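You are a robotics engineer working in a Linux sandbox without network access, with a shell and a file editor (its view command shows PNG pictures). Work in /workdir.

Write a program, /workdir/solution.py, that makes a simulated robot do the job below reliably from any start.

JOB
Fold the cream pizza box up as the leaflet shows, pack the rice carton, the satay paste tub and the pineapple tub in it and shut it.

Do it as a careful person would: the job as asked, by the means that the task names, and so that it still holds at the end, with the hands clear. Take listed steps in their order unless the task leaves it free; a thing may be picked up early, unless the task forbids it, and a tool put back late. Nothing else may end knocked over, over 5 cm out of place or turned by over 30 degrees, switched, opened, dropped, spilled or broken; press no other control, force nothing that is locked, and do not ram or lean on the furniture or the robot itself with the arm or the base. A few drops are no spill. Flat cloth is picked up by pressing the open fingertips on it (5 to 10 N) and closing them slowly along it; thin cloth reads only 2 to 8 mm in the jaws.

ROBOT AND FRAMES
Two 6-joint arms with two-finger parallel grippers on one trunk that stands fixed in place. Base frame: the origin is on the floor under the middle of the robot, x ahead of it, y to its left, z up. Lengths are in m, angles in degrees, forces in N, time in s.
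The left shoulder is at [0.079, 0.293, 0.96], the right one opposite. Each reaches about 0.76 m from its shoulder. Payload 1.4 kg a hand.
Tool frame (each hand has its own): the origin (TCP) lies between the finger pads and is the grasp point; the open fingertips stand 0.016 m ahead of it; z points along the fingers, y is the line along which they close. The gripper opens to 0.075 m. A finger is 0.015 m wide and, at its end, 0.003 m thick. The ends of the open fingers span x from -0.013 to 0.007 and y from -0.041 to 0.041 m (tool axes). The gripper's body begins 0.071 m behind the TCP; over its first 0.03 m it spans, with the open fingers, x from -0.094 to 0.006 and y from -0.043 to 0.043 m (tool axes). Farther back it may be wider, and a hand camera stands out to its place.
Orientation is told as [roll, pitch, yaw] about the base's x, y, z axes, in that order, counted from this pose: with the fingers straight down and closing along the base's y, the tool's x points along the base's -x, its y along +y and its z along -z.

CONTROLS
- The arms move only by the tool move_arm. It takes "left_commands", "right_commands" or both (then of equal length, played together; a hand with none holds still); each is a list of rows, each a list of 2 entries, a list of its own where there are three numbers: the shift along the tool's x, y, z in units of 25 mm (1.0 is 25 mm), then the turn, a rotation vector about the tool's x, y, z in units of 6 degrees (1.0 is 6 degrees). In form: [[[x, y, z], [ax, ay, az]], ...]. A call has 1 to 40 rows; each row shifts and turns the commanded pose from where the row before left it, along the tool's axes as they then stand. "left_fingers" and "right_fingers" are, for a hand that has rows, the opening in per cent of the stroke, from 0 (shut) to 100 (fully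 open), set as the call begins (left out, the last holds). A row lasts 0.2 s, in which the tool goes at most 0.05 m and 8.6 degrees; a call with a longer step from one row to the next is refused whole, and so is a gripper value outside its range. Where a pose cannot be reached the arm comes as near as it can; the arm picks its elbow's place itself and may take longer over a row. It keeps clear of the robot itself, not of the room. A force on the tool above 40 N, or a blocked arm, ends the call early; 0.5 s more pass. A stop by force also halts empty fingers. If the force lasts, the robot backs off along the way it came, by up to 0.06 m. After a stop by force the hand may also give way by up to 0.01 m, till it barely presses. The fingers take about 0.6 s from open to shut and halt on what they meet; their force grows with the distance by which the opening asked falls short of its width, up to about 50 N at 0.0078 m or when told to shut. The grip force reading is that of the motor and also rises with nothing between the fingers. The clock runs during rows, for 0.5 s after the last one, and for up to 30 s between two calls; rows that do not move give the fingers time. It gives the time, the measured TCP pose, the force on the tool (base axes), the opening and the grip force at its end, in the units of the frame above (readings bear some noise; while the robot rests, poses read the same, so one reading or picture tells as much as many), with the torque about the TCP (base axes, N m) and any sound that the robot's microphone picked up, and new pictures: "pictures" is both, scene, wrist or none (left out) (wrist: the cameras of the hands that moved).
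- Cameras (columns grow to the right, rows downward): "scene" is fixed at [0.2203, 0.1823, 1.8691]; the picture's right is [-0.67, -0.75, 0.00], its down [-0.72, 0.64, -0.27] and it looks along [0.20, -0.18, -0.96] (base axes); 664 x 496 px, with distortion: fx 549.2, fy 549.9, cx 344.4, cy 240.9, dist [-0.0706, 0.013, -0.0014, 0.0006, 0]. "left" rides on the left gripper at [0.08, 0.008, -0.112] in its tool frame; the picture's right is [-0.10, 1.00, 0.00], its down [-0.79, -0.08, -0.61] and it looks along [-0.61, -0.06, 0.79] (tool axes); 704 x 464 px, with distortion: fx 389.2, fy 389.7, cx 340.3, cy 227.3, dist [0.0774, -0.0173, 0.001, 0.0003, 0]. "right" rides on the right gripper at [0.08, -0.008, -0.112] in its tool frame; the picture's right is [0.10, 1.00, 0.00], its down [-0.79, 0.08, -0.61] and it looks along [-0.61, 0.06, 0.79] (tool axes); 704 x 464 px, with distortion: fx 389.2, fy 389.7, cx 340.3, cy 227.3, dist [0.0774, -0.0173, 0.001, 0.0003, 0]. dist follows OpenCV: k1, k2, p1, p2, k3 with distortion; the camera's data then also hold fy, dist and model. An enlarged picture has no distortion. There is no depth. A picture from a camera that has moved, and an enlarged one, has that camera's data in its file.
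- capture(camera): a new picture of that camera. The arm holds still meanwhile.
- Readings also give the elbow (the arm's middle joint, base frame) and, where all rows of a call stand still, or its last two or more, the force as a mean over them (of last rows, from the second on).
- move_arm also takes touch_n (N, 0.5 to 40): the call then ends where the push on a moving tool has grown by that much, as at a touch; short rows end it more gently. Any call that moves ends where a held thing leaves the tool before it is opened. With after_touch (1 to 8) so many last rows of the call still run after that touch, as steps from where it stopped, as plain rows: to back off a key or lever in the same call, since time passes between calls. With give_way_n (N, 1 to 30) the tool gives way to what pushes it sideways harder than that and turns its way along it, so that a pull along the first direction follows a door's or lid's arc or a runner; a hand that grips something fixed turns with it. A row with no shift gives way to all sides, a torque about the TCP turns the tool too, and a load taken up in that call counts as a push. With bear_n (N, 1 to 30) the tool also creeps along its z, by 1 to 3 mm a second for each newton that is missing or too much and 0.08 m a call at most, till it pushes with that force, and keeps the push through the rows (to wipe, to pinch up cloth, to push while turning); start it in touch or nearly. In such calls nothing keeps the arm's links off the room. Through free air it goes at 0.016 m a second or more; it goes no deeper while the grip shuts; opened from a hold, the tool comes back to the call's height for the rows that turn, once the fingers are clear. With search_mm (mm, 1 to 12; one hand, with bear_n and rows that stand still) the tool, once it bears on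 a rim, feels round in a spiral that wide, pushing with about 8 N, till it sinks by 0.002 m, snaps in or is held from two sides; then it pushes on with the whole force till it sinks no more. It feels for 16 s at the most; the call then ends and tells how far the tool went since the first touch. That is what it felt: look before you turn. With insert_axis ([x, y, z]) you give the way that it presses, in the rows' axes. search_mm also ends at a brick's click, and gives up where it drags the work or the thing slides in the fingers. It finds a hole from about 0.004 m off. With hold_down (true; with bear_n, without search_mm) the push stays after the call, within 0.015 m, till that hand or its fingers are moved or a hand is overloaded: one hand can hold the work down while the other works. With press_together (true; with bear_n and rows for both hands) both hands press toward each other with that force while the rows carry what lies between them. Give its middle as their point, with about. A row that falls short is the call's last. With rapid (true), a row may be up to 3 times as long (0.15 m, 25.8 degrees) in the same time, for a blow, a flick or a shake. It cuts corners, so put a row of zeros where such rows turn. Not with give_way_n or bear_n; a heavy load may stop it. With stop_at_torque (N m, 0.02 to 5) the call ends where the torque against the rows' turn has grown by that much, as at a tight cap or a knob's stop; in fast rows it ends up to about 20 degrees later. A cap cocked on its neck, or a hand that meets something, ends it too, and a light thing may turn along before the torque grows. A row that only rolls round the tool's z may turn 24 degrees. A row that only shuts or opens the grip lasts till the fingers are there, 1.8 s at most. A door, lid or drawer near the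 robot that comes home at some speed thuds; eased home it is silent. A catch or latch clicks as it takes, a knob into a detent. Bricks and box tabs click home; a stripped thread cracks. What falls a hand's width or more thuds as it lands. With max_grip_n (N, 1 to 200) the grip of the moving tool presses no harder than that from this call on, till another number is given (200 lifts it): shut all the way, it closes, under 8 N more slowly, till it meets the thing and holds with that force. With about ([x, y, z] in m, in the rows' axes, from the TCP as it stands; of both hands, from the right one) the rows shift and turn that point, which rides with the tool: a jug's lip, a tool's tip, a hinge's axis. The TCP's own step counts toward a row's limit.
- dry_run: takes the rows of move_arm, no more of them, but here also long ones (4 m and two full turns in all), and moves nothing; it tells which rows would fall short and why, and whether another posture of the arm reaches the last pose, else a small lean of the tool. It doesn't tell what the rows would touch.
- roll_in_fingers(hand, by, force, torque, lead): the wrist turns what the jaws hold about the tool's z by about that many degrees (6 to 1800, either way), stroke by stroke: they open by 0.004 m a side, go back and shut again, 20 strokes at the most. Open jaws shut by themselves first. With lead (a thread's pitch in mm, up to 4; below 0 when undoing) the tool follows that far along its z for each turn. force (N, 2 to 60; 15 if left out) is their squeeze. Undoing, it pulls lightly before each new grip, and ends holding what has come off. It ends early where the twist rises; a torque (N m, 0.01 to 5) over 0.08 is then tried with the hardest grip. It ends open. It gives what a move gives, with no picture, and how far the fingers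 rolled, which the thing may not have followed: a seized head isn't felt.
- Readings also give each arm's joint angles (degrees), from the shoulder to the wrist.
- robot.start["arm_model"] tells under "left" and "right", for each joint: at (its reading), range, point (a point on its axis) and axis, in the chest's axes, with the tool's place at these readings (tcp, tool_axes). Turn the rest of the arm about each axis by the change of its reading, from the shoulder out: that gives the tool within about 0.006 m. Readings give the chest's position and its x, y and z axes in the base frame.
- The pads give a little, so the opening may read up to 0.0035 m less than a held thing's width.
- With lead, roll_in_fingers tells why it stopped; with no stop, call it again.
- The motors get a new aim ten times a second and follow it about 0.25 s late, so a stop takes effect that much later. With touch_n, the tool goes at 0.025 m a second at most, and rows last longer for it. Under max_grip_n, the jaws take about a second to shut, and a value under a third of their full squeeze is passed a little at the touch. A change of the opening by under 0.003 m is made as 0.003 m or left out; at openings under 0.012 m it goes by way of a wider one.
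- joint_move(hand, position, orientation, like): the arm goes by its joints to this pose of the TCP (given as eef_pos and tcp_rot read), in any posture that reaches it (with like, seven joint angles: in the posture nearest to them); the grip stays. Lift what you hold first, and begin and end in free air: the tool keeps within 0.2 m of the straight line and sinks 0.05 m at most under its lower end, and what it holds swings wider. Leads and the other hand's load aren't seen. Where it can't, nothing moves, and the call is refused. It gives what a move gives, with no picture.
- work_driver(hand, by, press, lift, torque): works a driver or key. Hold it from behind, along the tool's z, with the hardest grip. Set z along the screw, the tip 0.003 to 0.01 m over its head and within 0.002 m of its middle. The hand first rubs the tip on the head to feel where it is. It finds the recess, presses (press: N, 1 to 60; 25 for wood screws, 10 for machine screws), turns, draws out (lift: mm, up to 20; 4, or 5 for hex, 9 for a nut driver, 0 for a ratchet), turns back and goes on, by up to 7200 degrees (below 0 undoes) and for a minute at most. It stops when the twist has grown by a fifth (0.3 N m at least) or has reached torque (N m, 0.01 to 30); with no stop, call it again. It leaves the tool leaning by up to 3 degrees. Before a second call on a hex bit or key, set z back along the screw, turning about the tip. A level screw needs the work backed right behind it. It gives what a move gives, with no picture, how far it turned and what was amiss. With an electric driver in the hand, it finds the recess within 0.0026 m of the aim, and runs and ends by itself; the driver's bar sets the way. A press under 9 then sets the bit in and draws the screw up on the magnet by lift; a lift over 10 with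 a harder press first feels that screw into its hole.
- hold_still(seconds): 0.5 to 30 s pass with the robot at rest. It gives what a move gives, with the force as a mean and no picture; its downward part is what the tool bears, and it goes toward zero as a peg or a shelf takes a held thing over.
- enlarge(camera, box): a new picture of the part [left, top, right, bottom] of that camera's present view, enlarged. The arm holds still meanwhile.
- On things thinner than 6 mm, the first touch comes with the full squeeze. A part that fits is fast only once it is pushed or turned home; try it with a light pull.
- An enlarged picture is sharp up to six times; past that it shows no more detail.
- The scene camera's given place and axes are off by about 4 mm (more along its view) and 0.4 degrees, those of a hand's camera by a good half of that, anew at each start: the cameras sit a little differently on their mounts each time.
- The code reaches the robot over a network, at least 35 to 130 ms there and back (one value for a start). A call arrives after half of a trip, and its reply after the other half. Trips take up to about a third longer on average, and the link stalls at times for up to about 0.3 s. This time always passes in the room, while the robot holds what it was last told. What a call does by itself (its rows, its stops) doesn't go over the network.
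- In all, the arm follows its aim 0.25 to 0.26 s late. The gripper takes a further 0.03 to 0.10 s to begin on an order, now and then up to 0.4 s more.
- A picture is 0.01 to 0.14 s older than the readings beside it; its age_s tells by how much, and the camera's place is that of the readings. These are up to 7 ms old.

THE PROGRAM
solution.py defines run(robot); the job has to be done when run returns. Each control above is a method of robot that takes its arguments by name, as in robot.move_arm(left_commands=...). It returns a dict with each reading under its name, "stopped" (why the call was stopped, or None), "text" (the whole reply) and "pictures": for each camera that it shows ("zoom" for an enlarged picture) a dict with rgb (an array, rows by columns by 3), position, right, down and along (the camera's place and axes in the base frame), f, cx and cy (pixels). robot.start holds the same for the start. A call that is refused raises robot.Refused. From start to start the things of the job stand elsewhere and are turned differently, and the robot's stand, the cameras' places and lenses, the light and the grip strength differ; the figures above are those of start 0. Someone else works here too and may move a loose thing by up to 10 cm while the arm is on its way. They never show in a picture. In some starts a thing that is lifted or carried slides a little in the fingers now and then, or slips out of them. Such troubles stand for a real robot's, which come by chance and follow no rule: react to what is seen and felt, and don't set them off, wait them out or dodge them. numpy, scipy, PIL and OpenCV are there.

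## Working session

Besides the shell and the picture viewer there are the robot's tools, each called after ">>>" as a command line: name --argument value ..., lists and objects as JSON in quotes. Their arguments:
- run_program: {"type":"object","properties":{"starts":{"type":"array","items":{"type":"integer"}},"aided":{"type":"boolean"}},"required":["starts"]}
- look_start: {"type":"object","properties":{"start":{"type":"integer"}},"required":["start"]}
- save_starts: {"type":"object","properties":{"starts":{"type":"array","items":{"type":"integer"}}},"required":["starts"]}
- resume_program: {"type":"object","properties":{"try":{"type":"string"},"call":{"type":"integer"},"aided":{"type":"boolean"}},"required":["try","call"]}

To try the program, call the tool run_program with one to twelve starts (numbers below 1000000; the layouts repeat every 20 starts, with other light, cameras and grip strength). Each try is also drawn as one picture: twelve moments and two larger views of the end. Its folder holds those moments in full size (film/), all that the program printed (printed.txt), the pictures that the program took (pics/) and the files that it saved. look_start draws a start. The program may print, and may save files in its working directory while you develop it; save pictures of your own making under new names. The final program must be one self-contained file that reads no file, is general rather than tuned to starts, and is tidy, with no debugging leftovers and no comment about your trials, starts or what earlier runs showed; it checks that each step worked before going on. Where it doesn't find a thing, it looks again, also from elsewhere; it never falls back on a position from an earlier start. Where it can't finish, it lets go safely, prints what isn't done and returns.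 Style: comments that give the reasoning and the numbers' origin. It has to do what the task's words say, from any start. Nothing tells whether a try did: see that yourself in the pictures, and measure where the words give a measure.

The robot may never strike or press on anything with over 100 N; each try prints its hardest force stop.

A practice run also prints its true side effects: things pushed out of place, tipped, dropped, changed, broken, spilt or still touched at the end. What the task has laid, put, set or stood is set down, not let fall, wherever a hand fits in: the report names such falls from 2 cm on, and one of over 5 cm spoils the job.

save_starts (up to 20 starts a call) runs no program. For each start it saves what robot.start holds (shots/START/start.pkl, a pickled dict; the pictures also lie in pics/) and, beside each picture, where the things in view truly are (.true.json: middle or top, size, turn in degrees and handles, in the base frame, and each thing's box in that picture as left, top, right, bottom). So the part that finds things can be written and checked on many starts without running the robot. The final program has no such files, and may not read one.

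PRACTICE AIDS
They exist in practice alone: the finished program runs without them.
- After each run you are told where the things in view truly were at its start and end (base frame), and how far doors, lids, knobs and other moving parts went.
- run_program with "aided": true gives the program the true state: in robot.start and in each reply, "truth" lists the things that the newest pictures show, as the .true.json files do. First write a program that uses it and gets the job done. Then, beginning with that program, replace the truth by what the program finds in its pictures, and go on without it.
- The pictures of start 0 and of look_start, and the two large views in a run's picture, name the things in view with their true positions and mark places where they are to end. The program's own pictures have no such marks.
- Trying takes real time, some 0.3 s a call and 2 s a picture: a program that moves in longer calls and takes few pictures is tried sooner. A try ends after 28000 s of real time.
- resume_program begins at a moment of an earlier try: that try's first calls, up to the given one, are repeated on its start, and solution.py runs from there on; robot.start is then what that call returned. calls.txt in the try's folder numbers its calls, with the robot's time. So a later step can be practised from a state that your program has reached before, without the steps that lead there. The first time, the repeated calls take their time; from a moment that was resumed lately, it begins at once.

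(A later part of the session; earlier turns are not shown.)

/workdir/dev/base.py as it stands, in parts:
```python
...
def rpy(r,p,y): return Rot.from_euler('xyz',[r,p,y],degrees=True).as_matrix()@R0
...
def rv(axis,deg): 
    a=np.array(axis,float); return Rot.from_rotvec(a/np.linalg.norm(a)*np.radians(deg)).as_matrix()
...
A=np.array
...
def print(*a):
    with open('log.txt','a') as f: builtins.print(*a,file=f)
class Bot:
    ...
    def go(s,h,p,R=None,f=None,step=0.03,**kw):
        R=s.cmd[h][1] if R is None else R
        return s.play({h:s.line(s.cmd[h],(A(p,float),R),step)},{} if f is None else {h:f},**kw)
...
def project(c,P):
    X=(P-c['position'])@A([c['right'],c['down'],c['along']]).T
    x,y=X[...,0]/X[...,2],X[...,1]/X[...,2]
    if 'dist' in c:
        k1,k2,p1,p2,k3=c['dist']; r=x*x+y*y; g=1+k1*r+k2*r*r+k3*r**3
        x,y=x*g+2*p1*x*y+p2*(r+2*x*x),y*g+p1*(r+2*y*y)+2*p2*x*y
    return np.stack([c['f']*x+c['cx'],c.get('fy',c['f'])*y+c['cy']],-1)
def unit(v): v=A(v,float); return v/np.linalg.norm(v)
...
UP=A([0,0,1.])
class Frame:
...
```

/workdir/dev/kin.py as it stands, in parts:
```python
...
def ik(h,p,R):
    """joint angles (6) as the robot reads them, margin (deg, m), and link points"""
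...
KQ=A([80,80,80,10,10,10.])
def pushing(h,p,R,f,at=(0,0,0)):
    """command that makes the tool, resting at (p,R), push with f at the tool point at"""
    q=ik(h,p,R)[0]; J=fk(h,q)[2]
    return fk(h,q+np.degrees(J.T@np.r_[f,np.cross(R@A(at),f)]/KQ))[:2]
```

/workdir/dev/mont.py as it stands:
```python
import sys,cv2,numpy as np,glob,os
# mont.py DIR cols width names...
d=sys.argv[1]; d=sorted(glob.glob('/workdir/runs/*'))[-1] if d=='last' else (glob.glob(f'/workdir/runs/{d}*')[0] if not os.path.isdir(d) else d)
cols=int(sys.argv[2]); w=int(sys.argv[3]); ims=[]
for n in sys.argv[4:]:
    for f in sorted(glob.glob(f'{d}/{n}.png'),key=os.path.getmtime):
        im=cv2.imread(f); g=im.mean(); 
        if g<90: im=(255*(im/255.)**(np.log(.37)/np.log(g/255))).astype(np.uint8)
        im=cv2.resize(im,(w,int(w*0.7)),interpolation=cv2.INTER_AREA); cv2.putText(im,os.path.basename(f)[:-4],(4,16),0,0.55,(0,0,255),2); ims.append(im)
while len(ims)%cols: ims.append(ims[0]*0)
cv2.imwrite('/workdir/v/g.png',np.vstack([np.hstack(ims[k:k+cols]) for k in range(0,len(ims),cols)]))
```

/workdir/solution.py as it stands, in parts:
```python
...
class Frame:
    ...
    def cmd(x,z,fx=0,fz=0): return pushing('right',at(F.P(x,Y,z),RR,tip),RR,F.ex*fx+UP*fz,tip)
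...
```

>>> run_program --starts '[15]' --aided true

```text
start 15: the program ran to its end; ended at 80 s after 34 calls; force stops 0; side effects: kit box is still touched; picture: runs/012_start15/film.png
truly, at the start (base frame, m): cream pizza box middle [0.535, 0.075, 0.742], turned 31.0 degrees; rice carton middle [0.565, -0.296, 0.764], turned -117.0 degrees; cream pizza box inside top [0.534, 0.077, 0.743], turned 31.0 degrees; satay paste tub middle [0.411, -0.217, 0.765], turned -117.0 degrees; pineapple tub middle [0.487, -0.256, 0.765], turned -117.0 degrees; cream pizza box left back ear middle [0.39, 0.114, 0.742], turned to -0.0 degrees (shut 90.0, open 0.0); cream pizza box left side middle [0.446, 0.021, 0.742], turned to -0.0 degrees (shut 90.0, open 0.0); cream pizza box left lid wing middle [0.342, 0.21, 0.741], turned to 0.0 degrees (shut 90.0, open 0.0); cream pizza box back wall middle [0.478, 0.168, 0.742], turned to -0.0 degrees (shut 90.0, open 0.0); cream pizza box lid middle [0.424, 0.257, 0.741], turned to 0.0 degrees (shut 90.0, open 0.0); cream pizza box left front ear middle [0.505, -0.074, 0.742], turned to -0.0 degrees (shut 90.0, open 0.0); cream pizza box lid flap middle [0.372, 0.342, 0.741], turned to -0.0 degrees (shut 90.0, open 0.0); cream pizza box front wall middle [0.592, -0.018, 0.742], turned to -0.0 degrees (shut 90.0, open 0.0); cream pizza box right back ear middle [0.567, 0.222, 0.742], turned to -0.0 degrees (shut 90.0, open 0.0); cream pizza box wall top middle [0.606, -0.04, 0.742], turned to 0.0 degrees (shut 90.0, open 0.0); cream pizza box right lid wing middle [0.502, 0.309, 0.741], turned to 0.0 degrees (shut 90.0, open 0.0)
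truly, at the end (base frame, m): cream pizza box middle [0.428, 0.111, 0.741], turned 23.0 degrees; rice carton middle [0.565, -0.296, 0.764], turned -117.0 degrees; cream pizza box inside top [0.427, 0.113, 0.743], turned 23.0 degrees; satay paste tub middle [0.411, -0.217, 0.765], turned -117.0 degrees; pineapple tub middle [0.487, -0.256, 0.765], turned -117.0 degrees; cream pizza box left front ear middle [0.376, -0.032, 0.742], turned to -0.0 degrees (shut 90.0, open 0.0); cream pizza box back wall middle [0.385, 0.212, 0.741], turned to 0.2 degrees (shut 90.0, open 0.0); cream pizza box left side middle [0.332, 0.071, 0.742], turned to 0.3 degrees (shut 90.0, open 0.0); cream pizza box left back ear middle [0.29, 0.171, 0.742], turned to 0.2 degrees (shut 90.0, open 0.0); cream pizza box right side middle [0.524, 0.152, 0.742], turned to 0.4 degrees (shut 90.0, open 0.0); cream pizza box right back ear middle [0.481, 0.252, 0.742], turned to 0.2 degrees (shut 90.0, open 0.0); cream pizza box front wall middle [0.47, 0.011, 0.742], turned to 0.4 degrees (shut 90.0, open 0.0); cream pizza box wall top middle [0.48, -0.013, 0.742], turned to -0.0 degrees (shut 90.0, open 0.0); cream pizza box inner wall middle [0.49, -0.036, 0.742], turned to -0.0 degrees (shut 90.0, open 0.0); cream pizza box lid middle [0.344, 0.308, 0.742], turned to -0.2 degrees (shut 90.0, open 0.0); cream pizza box left lid wing middle [0.256, 0.274, 0.741], turned to 0.0 degrees (shut 90.0, open 0.0)
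truly, parts that move: cream pizza box left back ear turns from 90 (shut) to 0 (open) degrees: -0 at the start, -0 to 0.2 on the way, 0.2 at the end; cream pizza box left side turns from 90 (shut) to 0 (open) degrees: -0 at the start, -0 to 0.3 on the way, 0.3 at the end; cream pizza box left lid wing turns from 90 (shut) to 0 (open) degrees: 0 at the start, 0 to 0 on the way, 0 at the end; cream pizza box back wall turns from 90 (shut) to 0 (open) degrees: -0 at the start, -0 to 0.2 on the way, 0.2 at the end; cream pizza box lid turns from 90 (shut) to 0 (open) degrees: 0 at the start, -0.2 to 0 on the way, -0.2 at the end; cream pizza box left front ear turns from 90 (shut) to 0 (open) degrees: -0 at the start, -0 to -0 on the way, -0 at the end; cream pizza box lid flap turns from 90 (shut) to 0 (open) degrees: -0 at the start, -0 to -0 on the way, -0 at the end; cream pizza box front wall turns from 90 (shut) to 0 (open) degrees: -0 at the start, -0 to 0.4 on the way, 0.4 at the end
```

```bash
cd /workdir; cat runs/012*/log.txt;  python3 dev/mont.py last 6 320 'l?' r0 's[0-9]*'
```

```text
 left t 5.2 pos [0.5052 0.1211 0.7578] err mm [ 29.2 -14.6  32.4] rot [-3.6 -6.3 -0. ] F [-0.2, 1.1, 8.6] gap 0.075
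 left t 10.9 pos [0.39   0.1399 0.7592] err mm [ 46.1 -20.7  23.1] rot [-5.4 -9.5  0.5] F [3.2, -1.5, 7.1] gap 0.0747
 box [0.422, 0.098, 0.741] 22.0 0 
 left t 11.8 pos [0.3909 0.1404 0.7585] err mm [ 43.5 -30.2  33.7] rot [-7.9 -8.3  0.3] F [0.5, -1.5, 16.4] gap 0.0747
 box [0.422, 0.098, 0.741] 22.0 0 
 right t 18.1 pos [0.3343 0.0051 0.7791] err mm [-17.8  -5.4  20.7] rot [-4.5 -0.8  1.4] F [-19.9, -6.6, 25.8] gap 0.075
-116 -5 right t 19.3 pos [0.3354 0.0047 0.7802] err mm [-16.7  -5.8   8.8] rot [-3.9  0.5  1.4] F [-11.6, -3.4, 16.3] gap 0.075
 box [0.422, 0.098, 0.741] 22.0 0 
-116 0 right t 20.0 pos [0.3363 0.0046 0.7802] err mm [-15.8  -5.9   3.8] rot [-3.6  1.2  1.5] F [-11.1, -1.9, 12.7] gap 0.075
 box [0.422, 0.098, 0.741] 22.0 0 
-116 5 right t 20.8 pos [0.3362 0.0046 0.7806] err mm [-15.9  -5.9  -0.8] rot [-3.5  1.1  1.4] F [-8.6, -2.0, 10.1] gap 0.075
 box [0.422, 0.098, 0.741] 22.0 0 
-116 10 right t 21.6 pos [0.3456 0.0012 0.7829] err mm [-6.5 -9.3 -3.5] rot [-2.3  1.2  0.2] F [-2.2, -2.1, -0.6] gap 0.0747
 box [0.422, 0.098, 0.741] 22.0 0 
-116 15 right t 22.3 pos [0.346  0.0009 0.783 ] err mm [-6.1 -9.6 -8.4] rot [-2.3  1.2  0.2] F [-2.3, -0.9, -0.8] gap 0.0747
 box [0.422, 0.098, 0.741] 22.0 0 
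-114 20 right t 23.1 pos [0.3463 0.001  0.7849] err mm [ -7.7 -10.2 -11.5] rot [-2.5  1.4  0.3] F [-1.1, -1.1, -0.8] gap 0.075
 box [0.422, 0.098, 0.741] 22.0 0 
-110 25 right t 24.1 pos [ 0.3461 -0.0004  0.7864] err mm [-11.6 -13.1 -15. ] rot [-3.6  2.   0.4] F [-4.0, -3.8, 0.2] gap 0.0747
 box [0.422, 0.098, 0.741] 22.0 0 
-130 0 right t 25.9 pos [0.3439 0.0078 0.7846] err mm [4.7 2.6 8.2] rot [ 0.4 -1.1 -0.1] F [0.3, -0.3, 2.9] gap 0.075
 box [0.422, 0.098, 0.741] 22.0 0 
-112 10 right t 27.2 pos [0.3494 0.0086 0.786 ] err mm [-6.5 -3.4 -0.4] rot [-0.4  0.   0.2] F [-6.5, -6.2, 3.8] gap 0.0747
 box [0.423, 0.1, 0.741] 22.0 0 
-100 25 right t 28.6 pos [0.3503 0.0062 0.7906] err mm [-16.7 -10.3 -10.8] rot [-3.2  2.3  1.3] F [-8.0, -6.7, 2.6] gap 0.0744
 box [0.423, 0.101, 0.741] 23.0 0 
-130 10 right t 30.4 pos [0.34   0.0049 0.7844] err mm [ 0.8 -0.3 -2. ] rot [-0.3  0.3  0.2] F [0.0, 0.1, 0.2] gap 0.075
 box [0.423, 0.101, 0.741] 23.0 0 
-85 25 right t 32.5 pos [0.3616 0.0117 0.7979] err mm [-19.3 -10.4  -3.5] rot [-3.6  2.3  1.7] F [-13.7, -13.8, 8.3] gap 0.0741
 box [0.427, 0.109, 0.741] 23.0 0 
-130 20 right t 34.8 pos [0.3396 0.0036 0.7922] err mm [ 0.4 -1.6 -4.2] rot [-0.5  0.4  0.2] F [1.4, 0.6, 0.1] gap 0.075
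 box [0.427, 0.109, 0.741] 23.0 0 
-75 25 right t 37.4 pos [0.3892 0.0183 0.8028] err mm [-1.  -7.5  1.4] rot [-0.7 -0.2 -0.9] F [-3.2, -6.5, 3.8] gap 0.0747
 box [0.427, 0.109, 0.741] 23.0 0 
-130 20 right t 40.0 pos [0.3407 0.0044 0.7933] err mm [ 1.5 -0.8 -3.1] rot [-0.3  0.3  0.2] F [1.3, 2.6, -1.2] gap 0.075
 box [0.427, 0.109, 0.741] 23.0 0 
-65 25 right t 42.8 pos [0.3963 0.0184 0.8043] err mm [ -3.1 -11.2   2.9] rot [-1.2  0.2 -1.2] F [-5.5, -8.3, 4.3] gap 0.0747
 box [0.427, 0.109, 0.741] 23.0 0 
-130 20 right t 45.6 pos [0.3409 0.0052 0.7907] err mm [ 1.7 -0.  -5.7] rot [-0.5  0.4  0.2] F [0.5, 0.6, -0.4] gap 0.075
 box [0.427, 0.109, 0.741] 23.0 0 
-55 25 right t 48.8 pos [0.4059 0.0194 0.8045] err mm [ -2.8 -13.9   3.1] rot [-1.6  0.3 -1.5] F [-4.9, -7.8, 4.3] gap 0.0747
 box [0.427, 0.11, 0.741] 23.0 0 
-130 20 right t 51.9 pos [0.3401 0.0048 0.7922] err mm [ 0.9 -0.4 -4.2] rot [-0.5  0.4  0.2] F [0.1, 1.0, 0.4] gap 0.075
 box [0.427, 0.11, 0.741] 23.0 0 
-45 22 right t 55.5 pos [0.4123 0.0201 0.803 ] err mm [ -5.7 -17.    4.6] rot [-2.1  0.6 -2. ] F [-8.2, -9.8, 5.6] gap 0.0747
 box [0.428, 0.112, 0.741] 23.0 0 
-130 20 right t 59.1 pos [0.3387 0.0042 0.7922] err mm [-0.5 -1.  -4.2] rot [-0.5  0.4  0.2] F [1.2, 0.5, -0.3] gap 0.075
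 box [0.428, 0.112, 0.741] 23.0 0 
 box [0.428, 0.112, 0.741] 23.0 0 
 box [0.428, 0.111, 0.741] 23.0 0 
```

View /workdir/v/g.png

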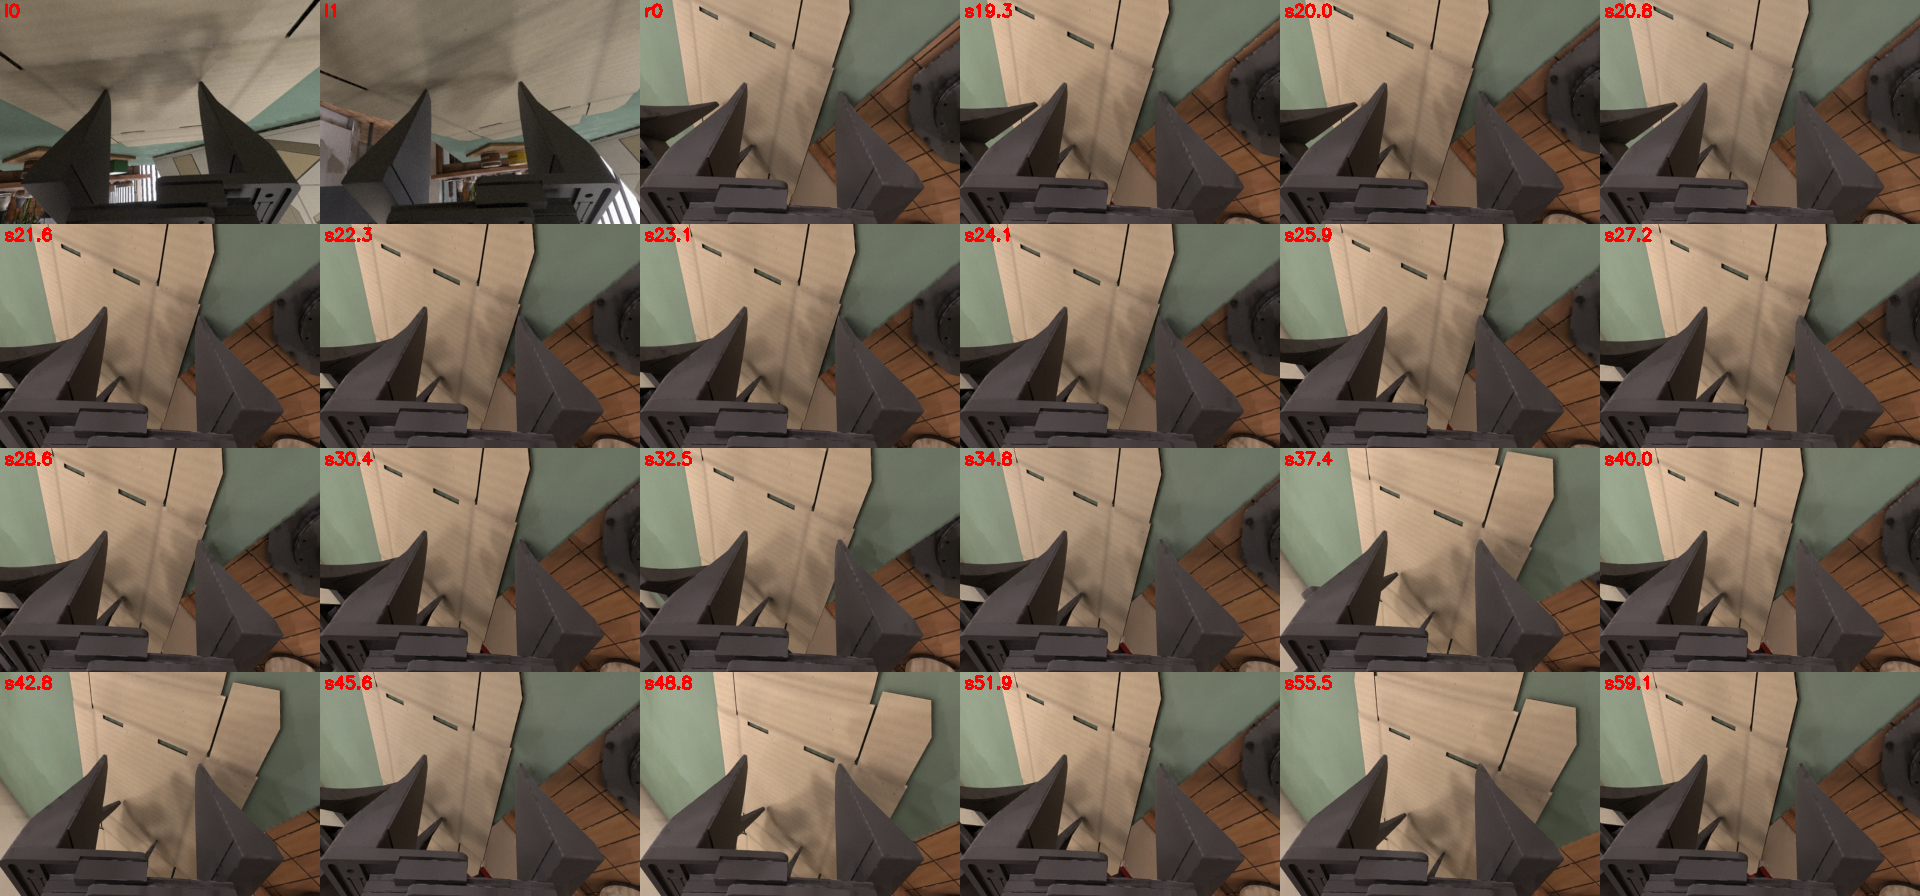

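```bash
cd /workdir
cat > /tmp/t.py <<'E'
exec(open('/workdir/dev/base.py').read()); print=builtins.print
import json
np.set_printoptions(precision=2)
for i in range(20):
    s=pickle.load(open(f'/workdir/shots/{i}/start.pkl','rb')); T={}
    for n in ['scene','left','right']:
        for t in json.load(open(f'/workdir/shots/{i}/pics/000_{n}.true.json'))['things']: T[t['name']]=t
    F=Frame(T['cream pizza box']['centre'],T['cream pizza box']['yaw']); B=Frame(T['pineapple tub']['centre'],T['pineapple tub']['yaw'])
    o=[]
    for cam in ('scene','left','right'):
        c=s['pictures'][cam]; im=c['rgb'].astype(float)
        for nm,P in (('card',[F.P(x,y,3) for x in range(-60,61,20) for y in range(-150,280,20)]),('tab',[F.P(x,y,0) for x in (150,170) for y in range(-100,300,20)]),('board',[B.P(x,y,9) for x in (-55,55) for y in range(-100,50,20)])):
            uv=project(c,A(P)).astype(int); ok=(uv[:,0]>=0)&(uv[:,0]<im.shape[1])&(uv[:,1]>=0)&(uv[:,1]<im.shape[0]); v=im[uv[ok,1],uv[ok,0]]
            if len(v)>6 and (cam,nm) in (('scene','card'),('scene','tab'),('left','card'),('left','tab'),('right','board')):
                v=v[v.sum(1)>np.percentile(v.sum(1),50)]; m=np.median(v,0); o.append(f'{cam[0]}{nm} {m[1]:3.0f} {np.log(m[0]/m[1]):+.2f} {np.log(m[2]/m[1]):+.2f}')
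    print(i,' | '.join(o))
E
python3 /tmp/t.py; python3 -c "
import cv2, numpy as np, pickle
ims=[cv2.resize(pickle.load(open(f'/workdir/shots/{i}/start.pkl','rb'))['pictures']['left']['rgb'][...,::-1],(352,232)) for i in range(20)]
cv2.imwrite('/workdir/v/g.png',np.vstack([np.hstack(ims[k:k+5]) for k in range(0,20,5)]))"
```

```text
0 scard 117 +0.17 -0.21 | stab  95 -0.08 -0.18 | lcard 107 +0.13 -0.22 | ltab  92 -0.13 -0.16 | rboard  71 +0.31 -0.48
1 scard 157 +0.10 -0.23 | stab 160 +0.06 -0.10 | lcard 142 +0.12 -0.23 | ltab  89 -0.12 -0.23 | rboard 112 -0.09 -0.21
2 scard 117 +0.12 -0.19 | stab 124 -0.12 -0.17 | lcard 118 +0.11 -0.22 | ltab 112 -0.14 -0.20 | rboard 124 +0.29 -0.39
3 scard 133 +0.03 -0.19 | stab 118 -0.21 -0.15 | lcard 126 +0.08 -0.20 | ltab 121 -0.18 -0.16 | rboard 120 +0.22 -0.38
4 scard 148 +0.11 -0.21 | stab 131 -0.11 -0.17 | lcard 154 +0.03 -0.18 | ltab 128 -0.21 -0.16 | rboard  97 +0.26 -0.39
5 scard 133 +0.13 -0.23 | stab 110 -0.10 -0.19 | lcard 117 +0.14 -0.23 | ltab 104 -0.12 -0.19 | rboard  96 +0.31 -0.43
6 scard 221 +0.09 -0.11 | stab 208 -0.15 -0.08 | lcard 156 +0.09 -0.11 | ltab 138 -0.15 -0.10 | rboard 120 +0.26 -0.36
7 scard 146 +0.09 -0.21 | stab 120 -0.16 -0.19 | lcard 144 +0.09 -0.20 | ltab 113 -0.13 -0.17 | rboard 122 +0.13 -0.14
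8 scard 133 +0.13 -0.19 | stab 141 +0.09 -0.07 | lcard 136 +0.10 -0.17 | ltab  84 -0.13 -0.17 | rboard 137 +0.22 -0.36
9 scard 119 +0.17 -0.21 | stab 109 -0.07 -0.19 | lcard 116 +0.05 -0.17 | ltab 101 -0.20 -0.14 | rboard 104 +0.29 -0.40
10 scard 130 +0.06 -0.20 | stab 109 -0.17 -0.19 | lcard 176 +0.10 -0.21 | ltab 143 -0.14 -0.20 | rboard 106 +0.28 -0.44
11 scard 161 +0.11 -0.21 | stab 129 -0.14 -0.20 | lcard 165 +0.12 -0.22 | ltab 141 -0.12 -0.22 | rboard 109 +0.20 -0.42
12 scard 149 +0.05 -0.18 | stab 125 -0.19 -0.14 | lcard 149 +0.08 -0.18 | ltab 125 -0.16 -0.16 | rboard 124 +0.29 -0.41
13 scard 135 +0.09 -0.21 | stab 104 -0.14 -0.17 | lcard 146 +0.07 -0.23 | ltab 109 -0.16 -0.19 | rboard 110 +0.03 -0.23
14 scard 165 +0.09 -0.20 | stab 159 -0.14 -0.16 | lcard 166 +0.12 -0.24 | ltab 149 -0.11 -0.22 | rboard 138 +0.28 -0.42
15 scard 145 +0.08 -0.15 | stab 123 -0.17 -0.12 | lcard 154 +0.08 -0.13 | ltab 116 -0.13 -0.14 | rboard 104 +0.19 -0.27
16 scard 123 +0.07 -0.16 | stab 121 -0.19 -0.13 | lcard 112 +0.13 -0.21 | ltab 108 -0.12 -0.17 | rboard 102 +0.32 -0.45
17 scard 121 +0.12 -0.22 | stab 109 -0.13 -0.17 | lcard 149 +0.11 -0.20 | ltab 136 -0.14 -0.16 | rboard 161 +0.30 -0.80
18 scard 136 +0.07 -0.19 | stab 119 -0.17 -0.14 | lcard 140 +0.06 -0.18 | ltab 115 -0.19 -0.15 | rboard  77 +0.29 -0.35
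19 scard 152 +0.05 -0.17 | stab 128 -0.20 -0.15 | lcard 166 +0.09 -0.18 | ltab 136 -0.16 -0.16 | rboard 105 +0.26 -0.43
```

View /workdir/v/g.png

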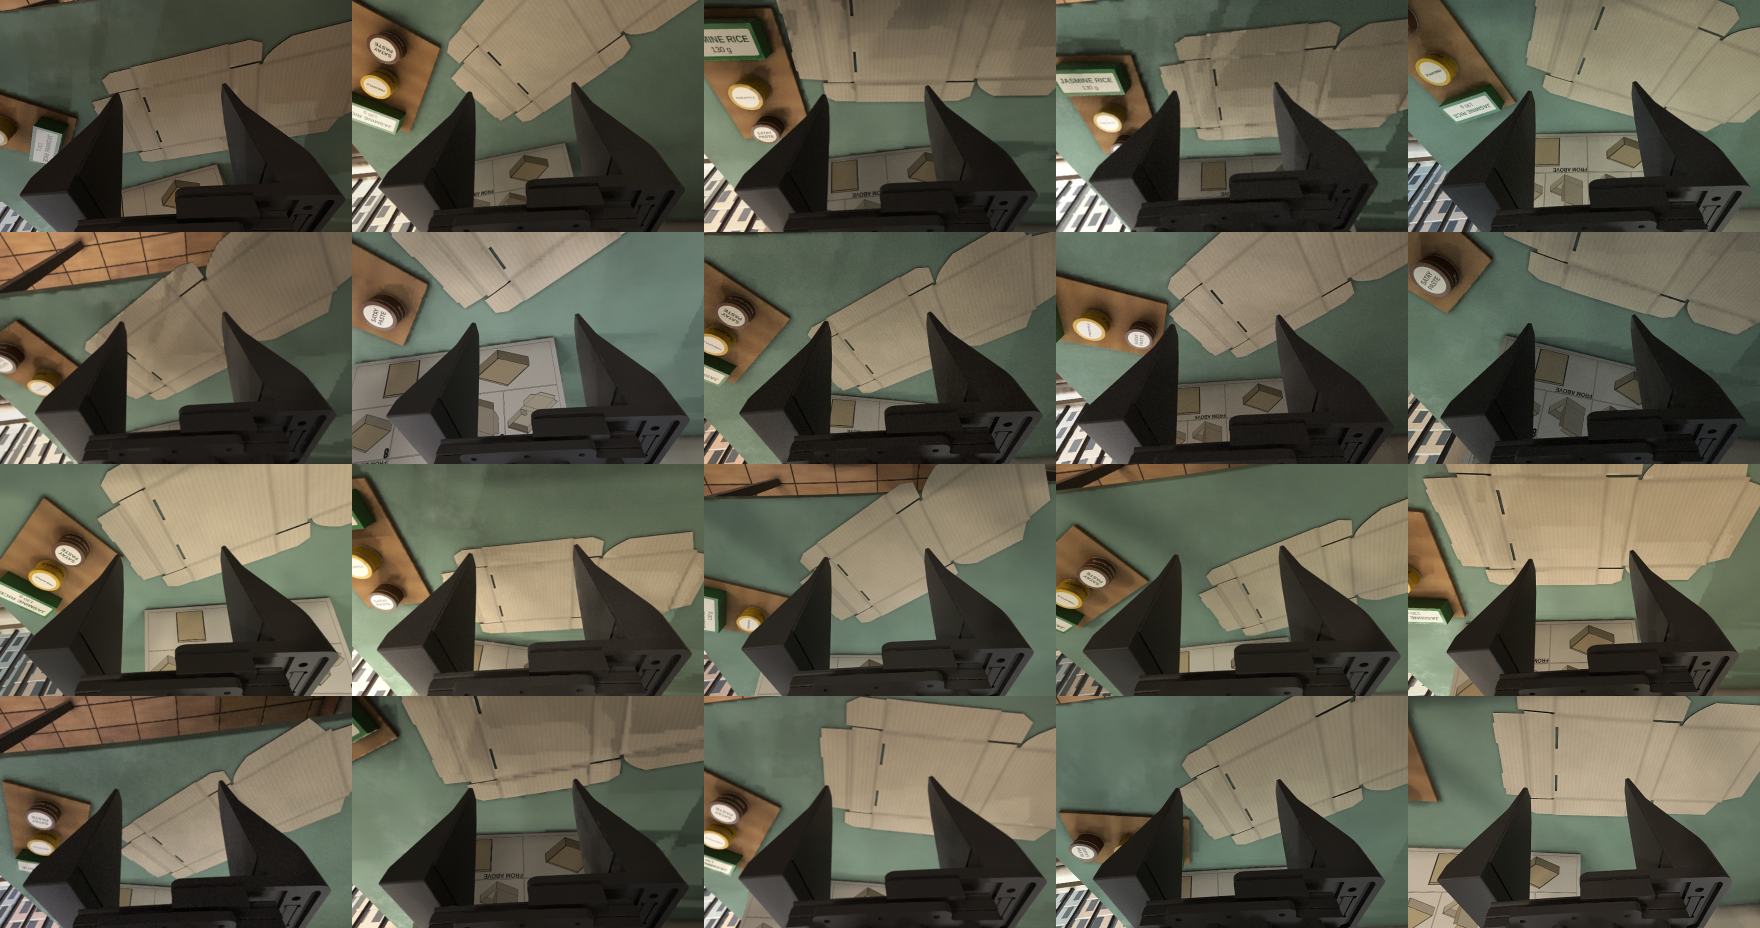

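```bash
cd /workdir; cat > dev/e6.py <<'E'
def run(robot):
    b=Bot(robot); F=Frame(b.T['box']['centre'],b.T['box']['yaw'])
    rng=np.random.default_rng(1); out=[]
    park={'left':([0.22,0.5,1.0],rpy(0,0,0)),'right':([0.22,-0.5,1.0],rpy(0,0,0))}
    b.go('right',*park['right'])
    for h in ('left','right'):
        n=0; sg=1 if h=='left' else -1
        while n<22:
            yaw=-sg*rng.uniform(-50,130); R=rv([rng.normal(),rng.normal(),0],rng.uniform(0,40))@rpy(0,0,yaw)
            look=R@unit([-0.45,0,0.89])
            if look[2]>-0.55: continue
            d=rng.uniform(0.2,0.3); tgt=F.P(rng.uniform(-60,60),rng.uniform(-110,110))
            p=tgt-look*d-R@A([0.08,0,-0.112])
            q,m,reach,L=ik(h,p,R)
            low=min((p+R@A(v))[2] for v in ([0,.04,.016],[0,-.04,.016],[-.1,.05,-.035],[-.1,-.05,-.035],[.1,0,-.1]))
            if m<6 or reach<0.02 or low<0.80 or L[3][0]<0.17 or max(p[0],L[3][0])>0.5 or (p+R@A([.1,0,-.11]))[0]<0.17: continue
            b.go(h,p,R,pictures='wrist'); n+=1
            out.append((h,{k:v for k,v in b.last.items() if k not in('text',)},b.cmd[h]))
        b.go(h,b.cmd[h][0]+UP*0.08); b.go(h,*park[h])
    out.append(('scene',robot.capture(camera='scene'),None))
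    pickle.dump((out,robot.start),open('cal.pkl','wb'))
E
cat dev/base.py dev/kin.py dev/e6.py > solution.py
```

```text
(no output)
```

>>> run_program --starts '[14,10]' --aided true

```text
start 14: the program ran to its end; ended at 146 s after 50 calls; force stops 0; side effects: none; picture: runs/013_start14/film.png
truly, at the start (base frame, m): cream pizza box middle [0.385, 0.036, 0.742], turned -4.0 degrees; rice carton middle [0.541, -0.269, 0.764], turned -99.0 degrees; cream pizza box inside top [0.385, 0.038, 0.743], turned -4.0 degrees; satay paste tub middle [0.37, -0.243, 0.765], turned -99.0 degrees; pineapple tub middle [0.454, -0.256, 0.765], turned -99.0 degrees; cream pizza box left side middle [0.281, 0.043, 0.742], turned to -0.0 degrees (shut 90.0, open 0.0); cream pizza box left back ear middle [0.288, 0.151, 0.742], turned to -0.0 degrees (shut 90.0, open 0.0); rice kit board middle [0.454, -0.256, 0.744], turned -99.0 degrees; cream pizza box back wall middle [0.392, 0.145, 0.742], turned to -0.0 degrees (shut 90.0, open 0.0); cream pizza box inner wall middle [0.374, -0.124, 0.742], turned to 0.0 degrees (shut 90.0, open 0.0); cream pizza box wall top middle [0.376, -0.099, 0.742], turned to 0.0 degrees (shut 90.0, open 0.0); cream pizza box left front ear middle [0.274, -0.069, 0.742], turned to -0.0 degrees (shut 90.0, open 0.0); cream pizza box front wall middle [0.377, -0.073, 0.742], turned to -0.0 degrees (shut 90.0, open 0.0); cream pizza box right side middle [0.489, 0.029, 0.742], turned to -0.0 degrees (shut 90.0, open 0.0); cream pizza box left lid wing middle [0.305, 0.258, 0.741], turned to 0.0 degrees (shut 90.0, open 0.0); cream pizza box right back ear middle [0.496, 0.137, 0.742], turned to -0.0 degrees (shut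 90.0, open 0.0)
truly, at the end (base frame, m): cream pizza box middle [0.385, 0.036, 0.742], turned -4.0 degrees; rice carton middle [0.541, -0.269, 0.764], turned -99.0 degrees; cream pizza box inside top [0.385, 0.038, 0.743], turned -4.0 degrees; satay paste tub middle [0.37, -0.243, 0.765], turned -99.0 degrees; pineapple tub middle [0.454, -0.256, 0.765], turned -99.0 degrees; cream pizza box lid flap middle [0.406, 0.348, 0.741], turned to -0.0 degrees (shut 90.0, open 0.0); cream pizza box left lid wing middle [0.305, 0.258, 0.741], turned to 0.0 degrees (shut 90.0, open 0.0); cream pizza box lid middle [0.399, 0.249, 0.741], turned to 0.0 degrees (shut 90.0, open 0.0); rice kit board middle [0.454, -0.256, 0.744], turned -99.0 degrees; cream pizza box left back ear middle [0.288, 0.151, 0.742], turned to -0.0 degrees (shut 90.0, open 0.0)
truly, parts that move: cream pizza box left side turns from 90 (shut) to 0 (open) degrees: -0 at the start, -0 to -0 on the way, -0 at the end; cream pizza box left back ear turns from 90 (shut) to 0 (open) degrees: -0 at the start, -0 to -0 on the way, -0 at the end; cream pizza box back wall turns from 90 (shut) to 0 (open) degrees: -0 at the start, -0 to -0 on the way, -0 at the end; cream pizza box inner wall turns from 90 (shut) to 0 (open) degrees: 0 at the start, 0 to 0 on the way, 0 at the end; cream pizza box wall top turns from 90 (shut) to 0 (open) degrees: 0 at the start, 0 to 0 on the way, 0 at the end; cream pizza box left front ear turns from 90 (shut) to 0 (open) degrees: -0 at the start, -0 to -0 on the way, -0 at the end; cream pizza box front wall turns from 90 (shut) to 0 (open) degrees: -0 at the start, -0 to -0 on the way, -0 at the end; cream pizza box right side turns from 90 (shut) to 0 (open) degrees: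 -0 at the start, -0 to -0 on the way, -0 at the end

start 10: the program ran to its end; ended at 139 s after 50 calls; force stops 0; side effects: none; picture: runs/013_start10/film.png
truly, at the start (base frame, m): cream pizza box middle [0.329, 0.077, 0.742], turned 18.0 degrees; rice carton middle [0.454, -0.315, 0.764], turned -145.0 degrees; cream pizza box inside top [0.328, 0.078, 0.743], turned 18.0 degrees; satay paste tub middle [0.355, -0.173, 0.765], turned -145.0 degrees; pineapple tub middle [0.404, -0.243, 0.765], turned -145.0 degrees; cream pizza box left side middle [0.23, 0.044, 0.742], turned to -0.0 degrees (shut 90.0, open 0.0); cream pizza box left front ear middle [0.265, -0.062, 0.742], turned to -0.0 degrees (shut 90.0, open 0.0); cream pizza box front wall middle [0.363, -0.027, 0.742], turned to -0.0 degrees (shut 90.0, open 0.0); rice kit board middle [0.404, -0.243, 0.744], turned -145.0 degrees; cream pizza box wall top middle [0.371, -0.052, 0.742], turned to 0.0 degrees (shut 90.0, open 0.0); cream pizza box inner wall middle [0.379, -0.076, 0.742], turned to 0.0 degrees (shut 90.0, open 0.0); cream pizza box left back ear middle [0.196, 0.147, 0.742], turned to -0.0 degrees (shut 90.0, open 0.0); cream pizza box back wall middle [0.294, 0.18, 0.742], turned to -0.0 degrees (shut 90.0, open 0.0); cream pizza box right side middle [0.428, 0.109, 0.742], turned to -0.0 degrees (shut 90.0, open 0.0); cream pizza box right front ear middle [0.462, 0.003, 0.742], turned to -0.0 degrees (shut 90.0, open 0.0); cream pizza box right back ear middle [0.393, 0.212, 0.742], turned to -0.0 degrees (shut 90.0, open 0.0)
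truly, at the end (base frame, m): cream pizza box middle [0.329, 0.077, 0.742], turned 18.0 degrees; rice carton middle [0.454, -0.315, 0.764], turned -145.0 degrees; cream pizza box inside top [0.328, 0.078, 0.743], turned 18.0 degrees; satay paste tub middle [0.355, -0.173, 0.765], turned -145.0 degrees; pineapple tub middle [0.404, -0.243, 0.765], turned -145.0 degrees; cream pizza box lid flap middle [0.231, 0.374, 0.741], turned to -0.0 degrees (shut 90.0, open 0.0); cream pizza box left front ear middle [0.265, -0.062, 0.742], turned to -0.0 degrees (shut 90.0, open 0.0); cream pizza box lid middle [0.262, 0.279, 0.741], turned to 0.0 degrees (shut 90.0, open 0.0); cream pizza box right lid wing middle [0.35, 0.311, 0.741], turned to 0.0 degrees (shut 90.0, open 0.0); rice kit board middle [0.404, -0.243, 0.744], turned -145.0 degrees; cream pizza box left lid wing middle [0.171, 0.252, 0.741], turned to 0.0 degrees (shut 90.0, open 0.0); cream pizza box inner wall middle [0.379, -0.076, 0.742], turned to 0.0 degrees (shut 90.0, open 0.0); cream pizza box wall top middle [0.371, -0.052, 0.742], turned to 0.0 degrees (shut 90.0, open 0.0); cream pizza box left side middle [0.23, 0.044, 0.742], turned to -0.0 degrees (shut 90.0, open 0.0); cream pizza box front wall middle [0.363, -0.027, 0.742], turned to -0.0 degrees (shut 90.0, open 0.0); cream pizza box back wall middle [0.294, 0.18, 0.742], turned to -0.0 degrees (shut 90.0, open 0.0)
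truly, parts that move: cream pizza box left side turns from 90 (shut) to 0 (open) degrees: -0 at the start, -0 to -0 on the way, -0 at the end; cream pizza box left front ear turns from 90 (shut) to 0 (open) degrees: -0 at the start, -0 to -0 on the way, -0 at the end; cream pizza box front wall turns from 90 (shut) to 0 (open) degrees: -0 at the start, -0 to -0 on the way, -0 at the end; cream pizza box wall top turns from 90 (shut) to 0 (open) degrees: 0 at the start, 0 to 0 on the way, 0 at the end; cream pizza box inner wall turns from 90 (shut) to 0 (open) degrees: 0 at the start, 0 to 0 on the way, 0 at the end; cream pizza box left back ear turns from 90 (shut) to 0 (open) degrees: -0 at the start, -0 to -0 on the way, -0 at the end; cream pizza box back wall turns from 90 (shut) to 0 (open) degrees: -0 at the start, -0 to -0 on the way, -0 at the end; cream pizza box right side turns from 90 (shut) to 0 (open) degrees: -0 at the start, -0 to -0 on the way, -0 at the end
```

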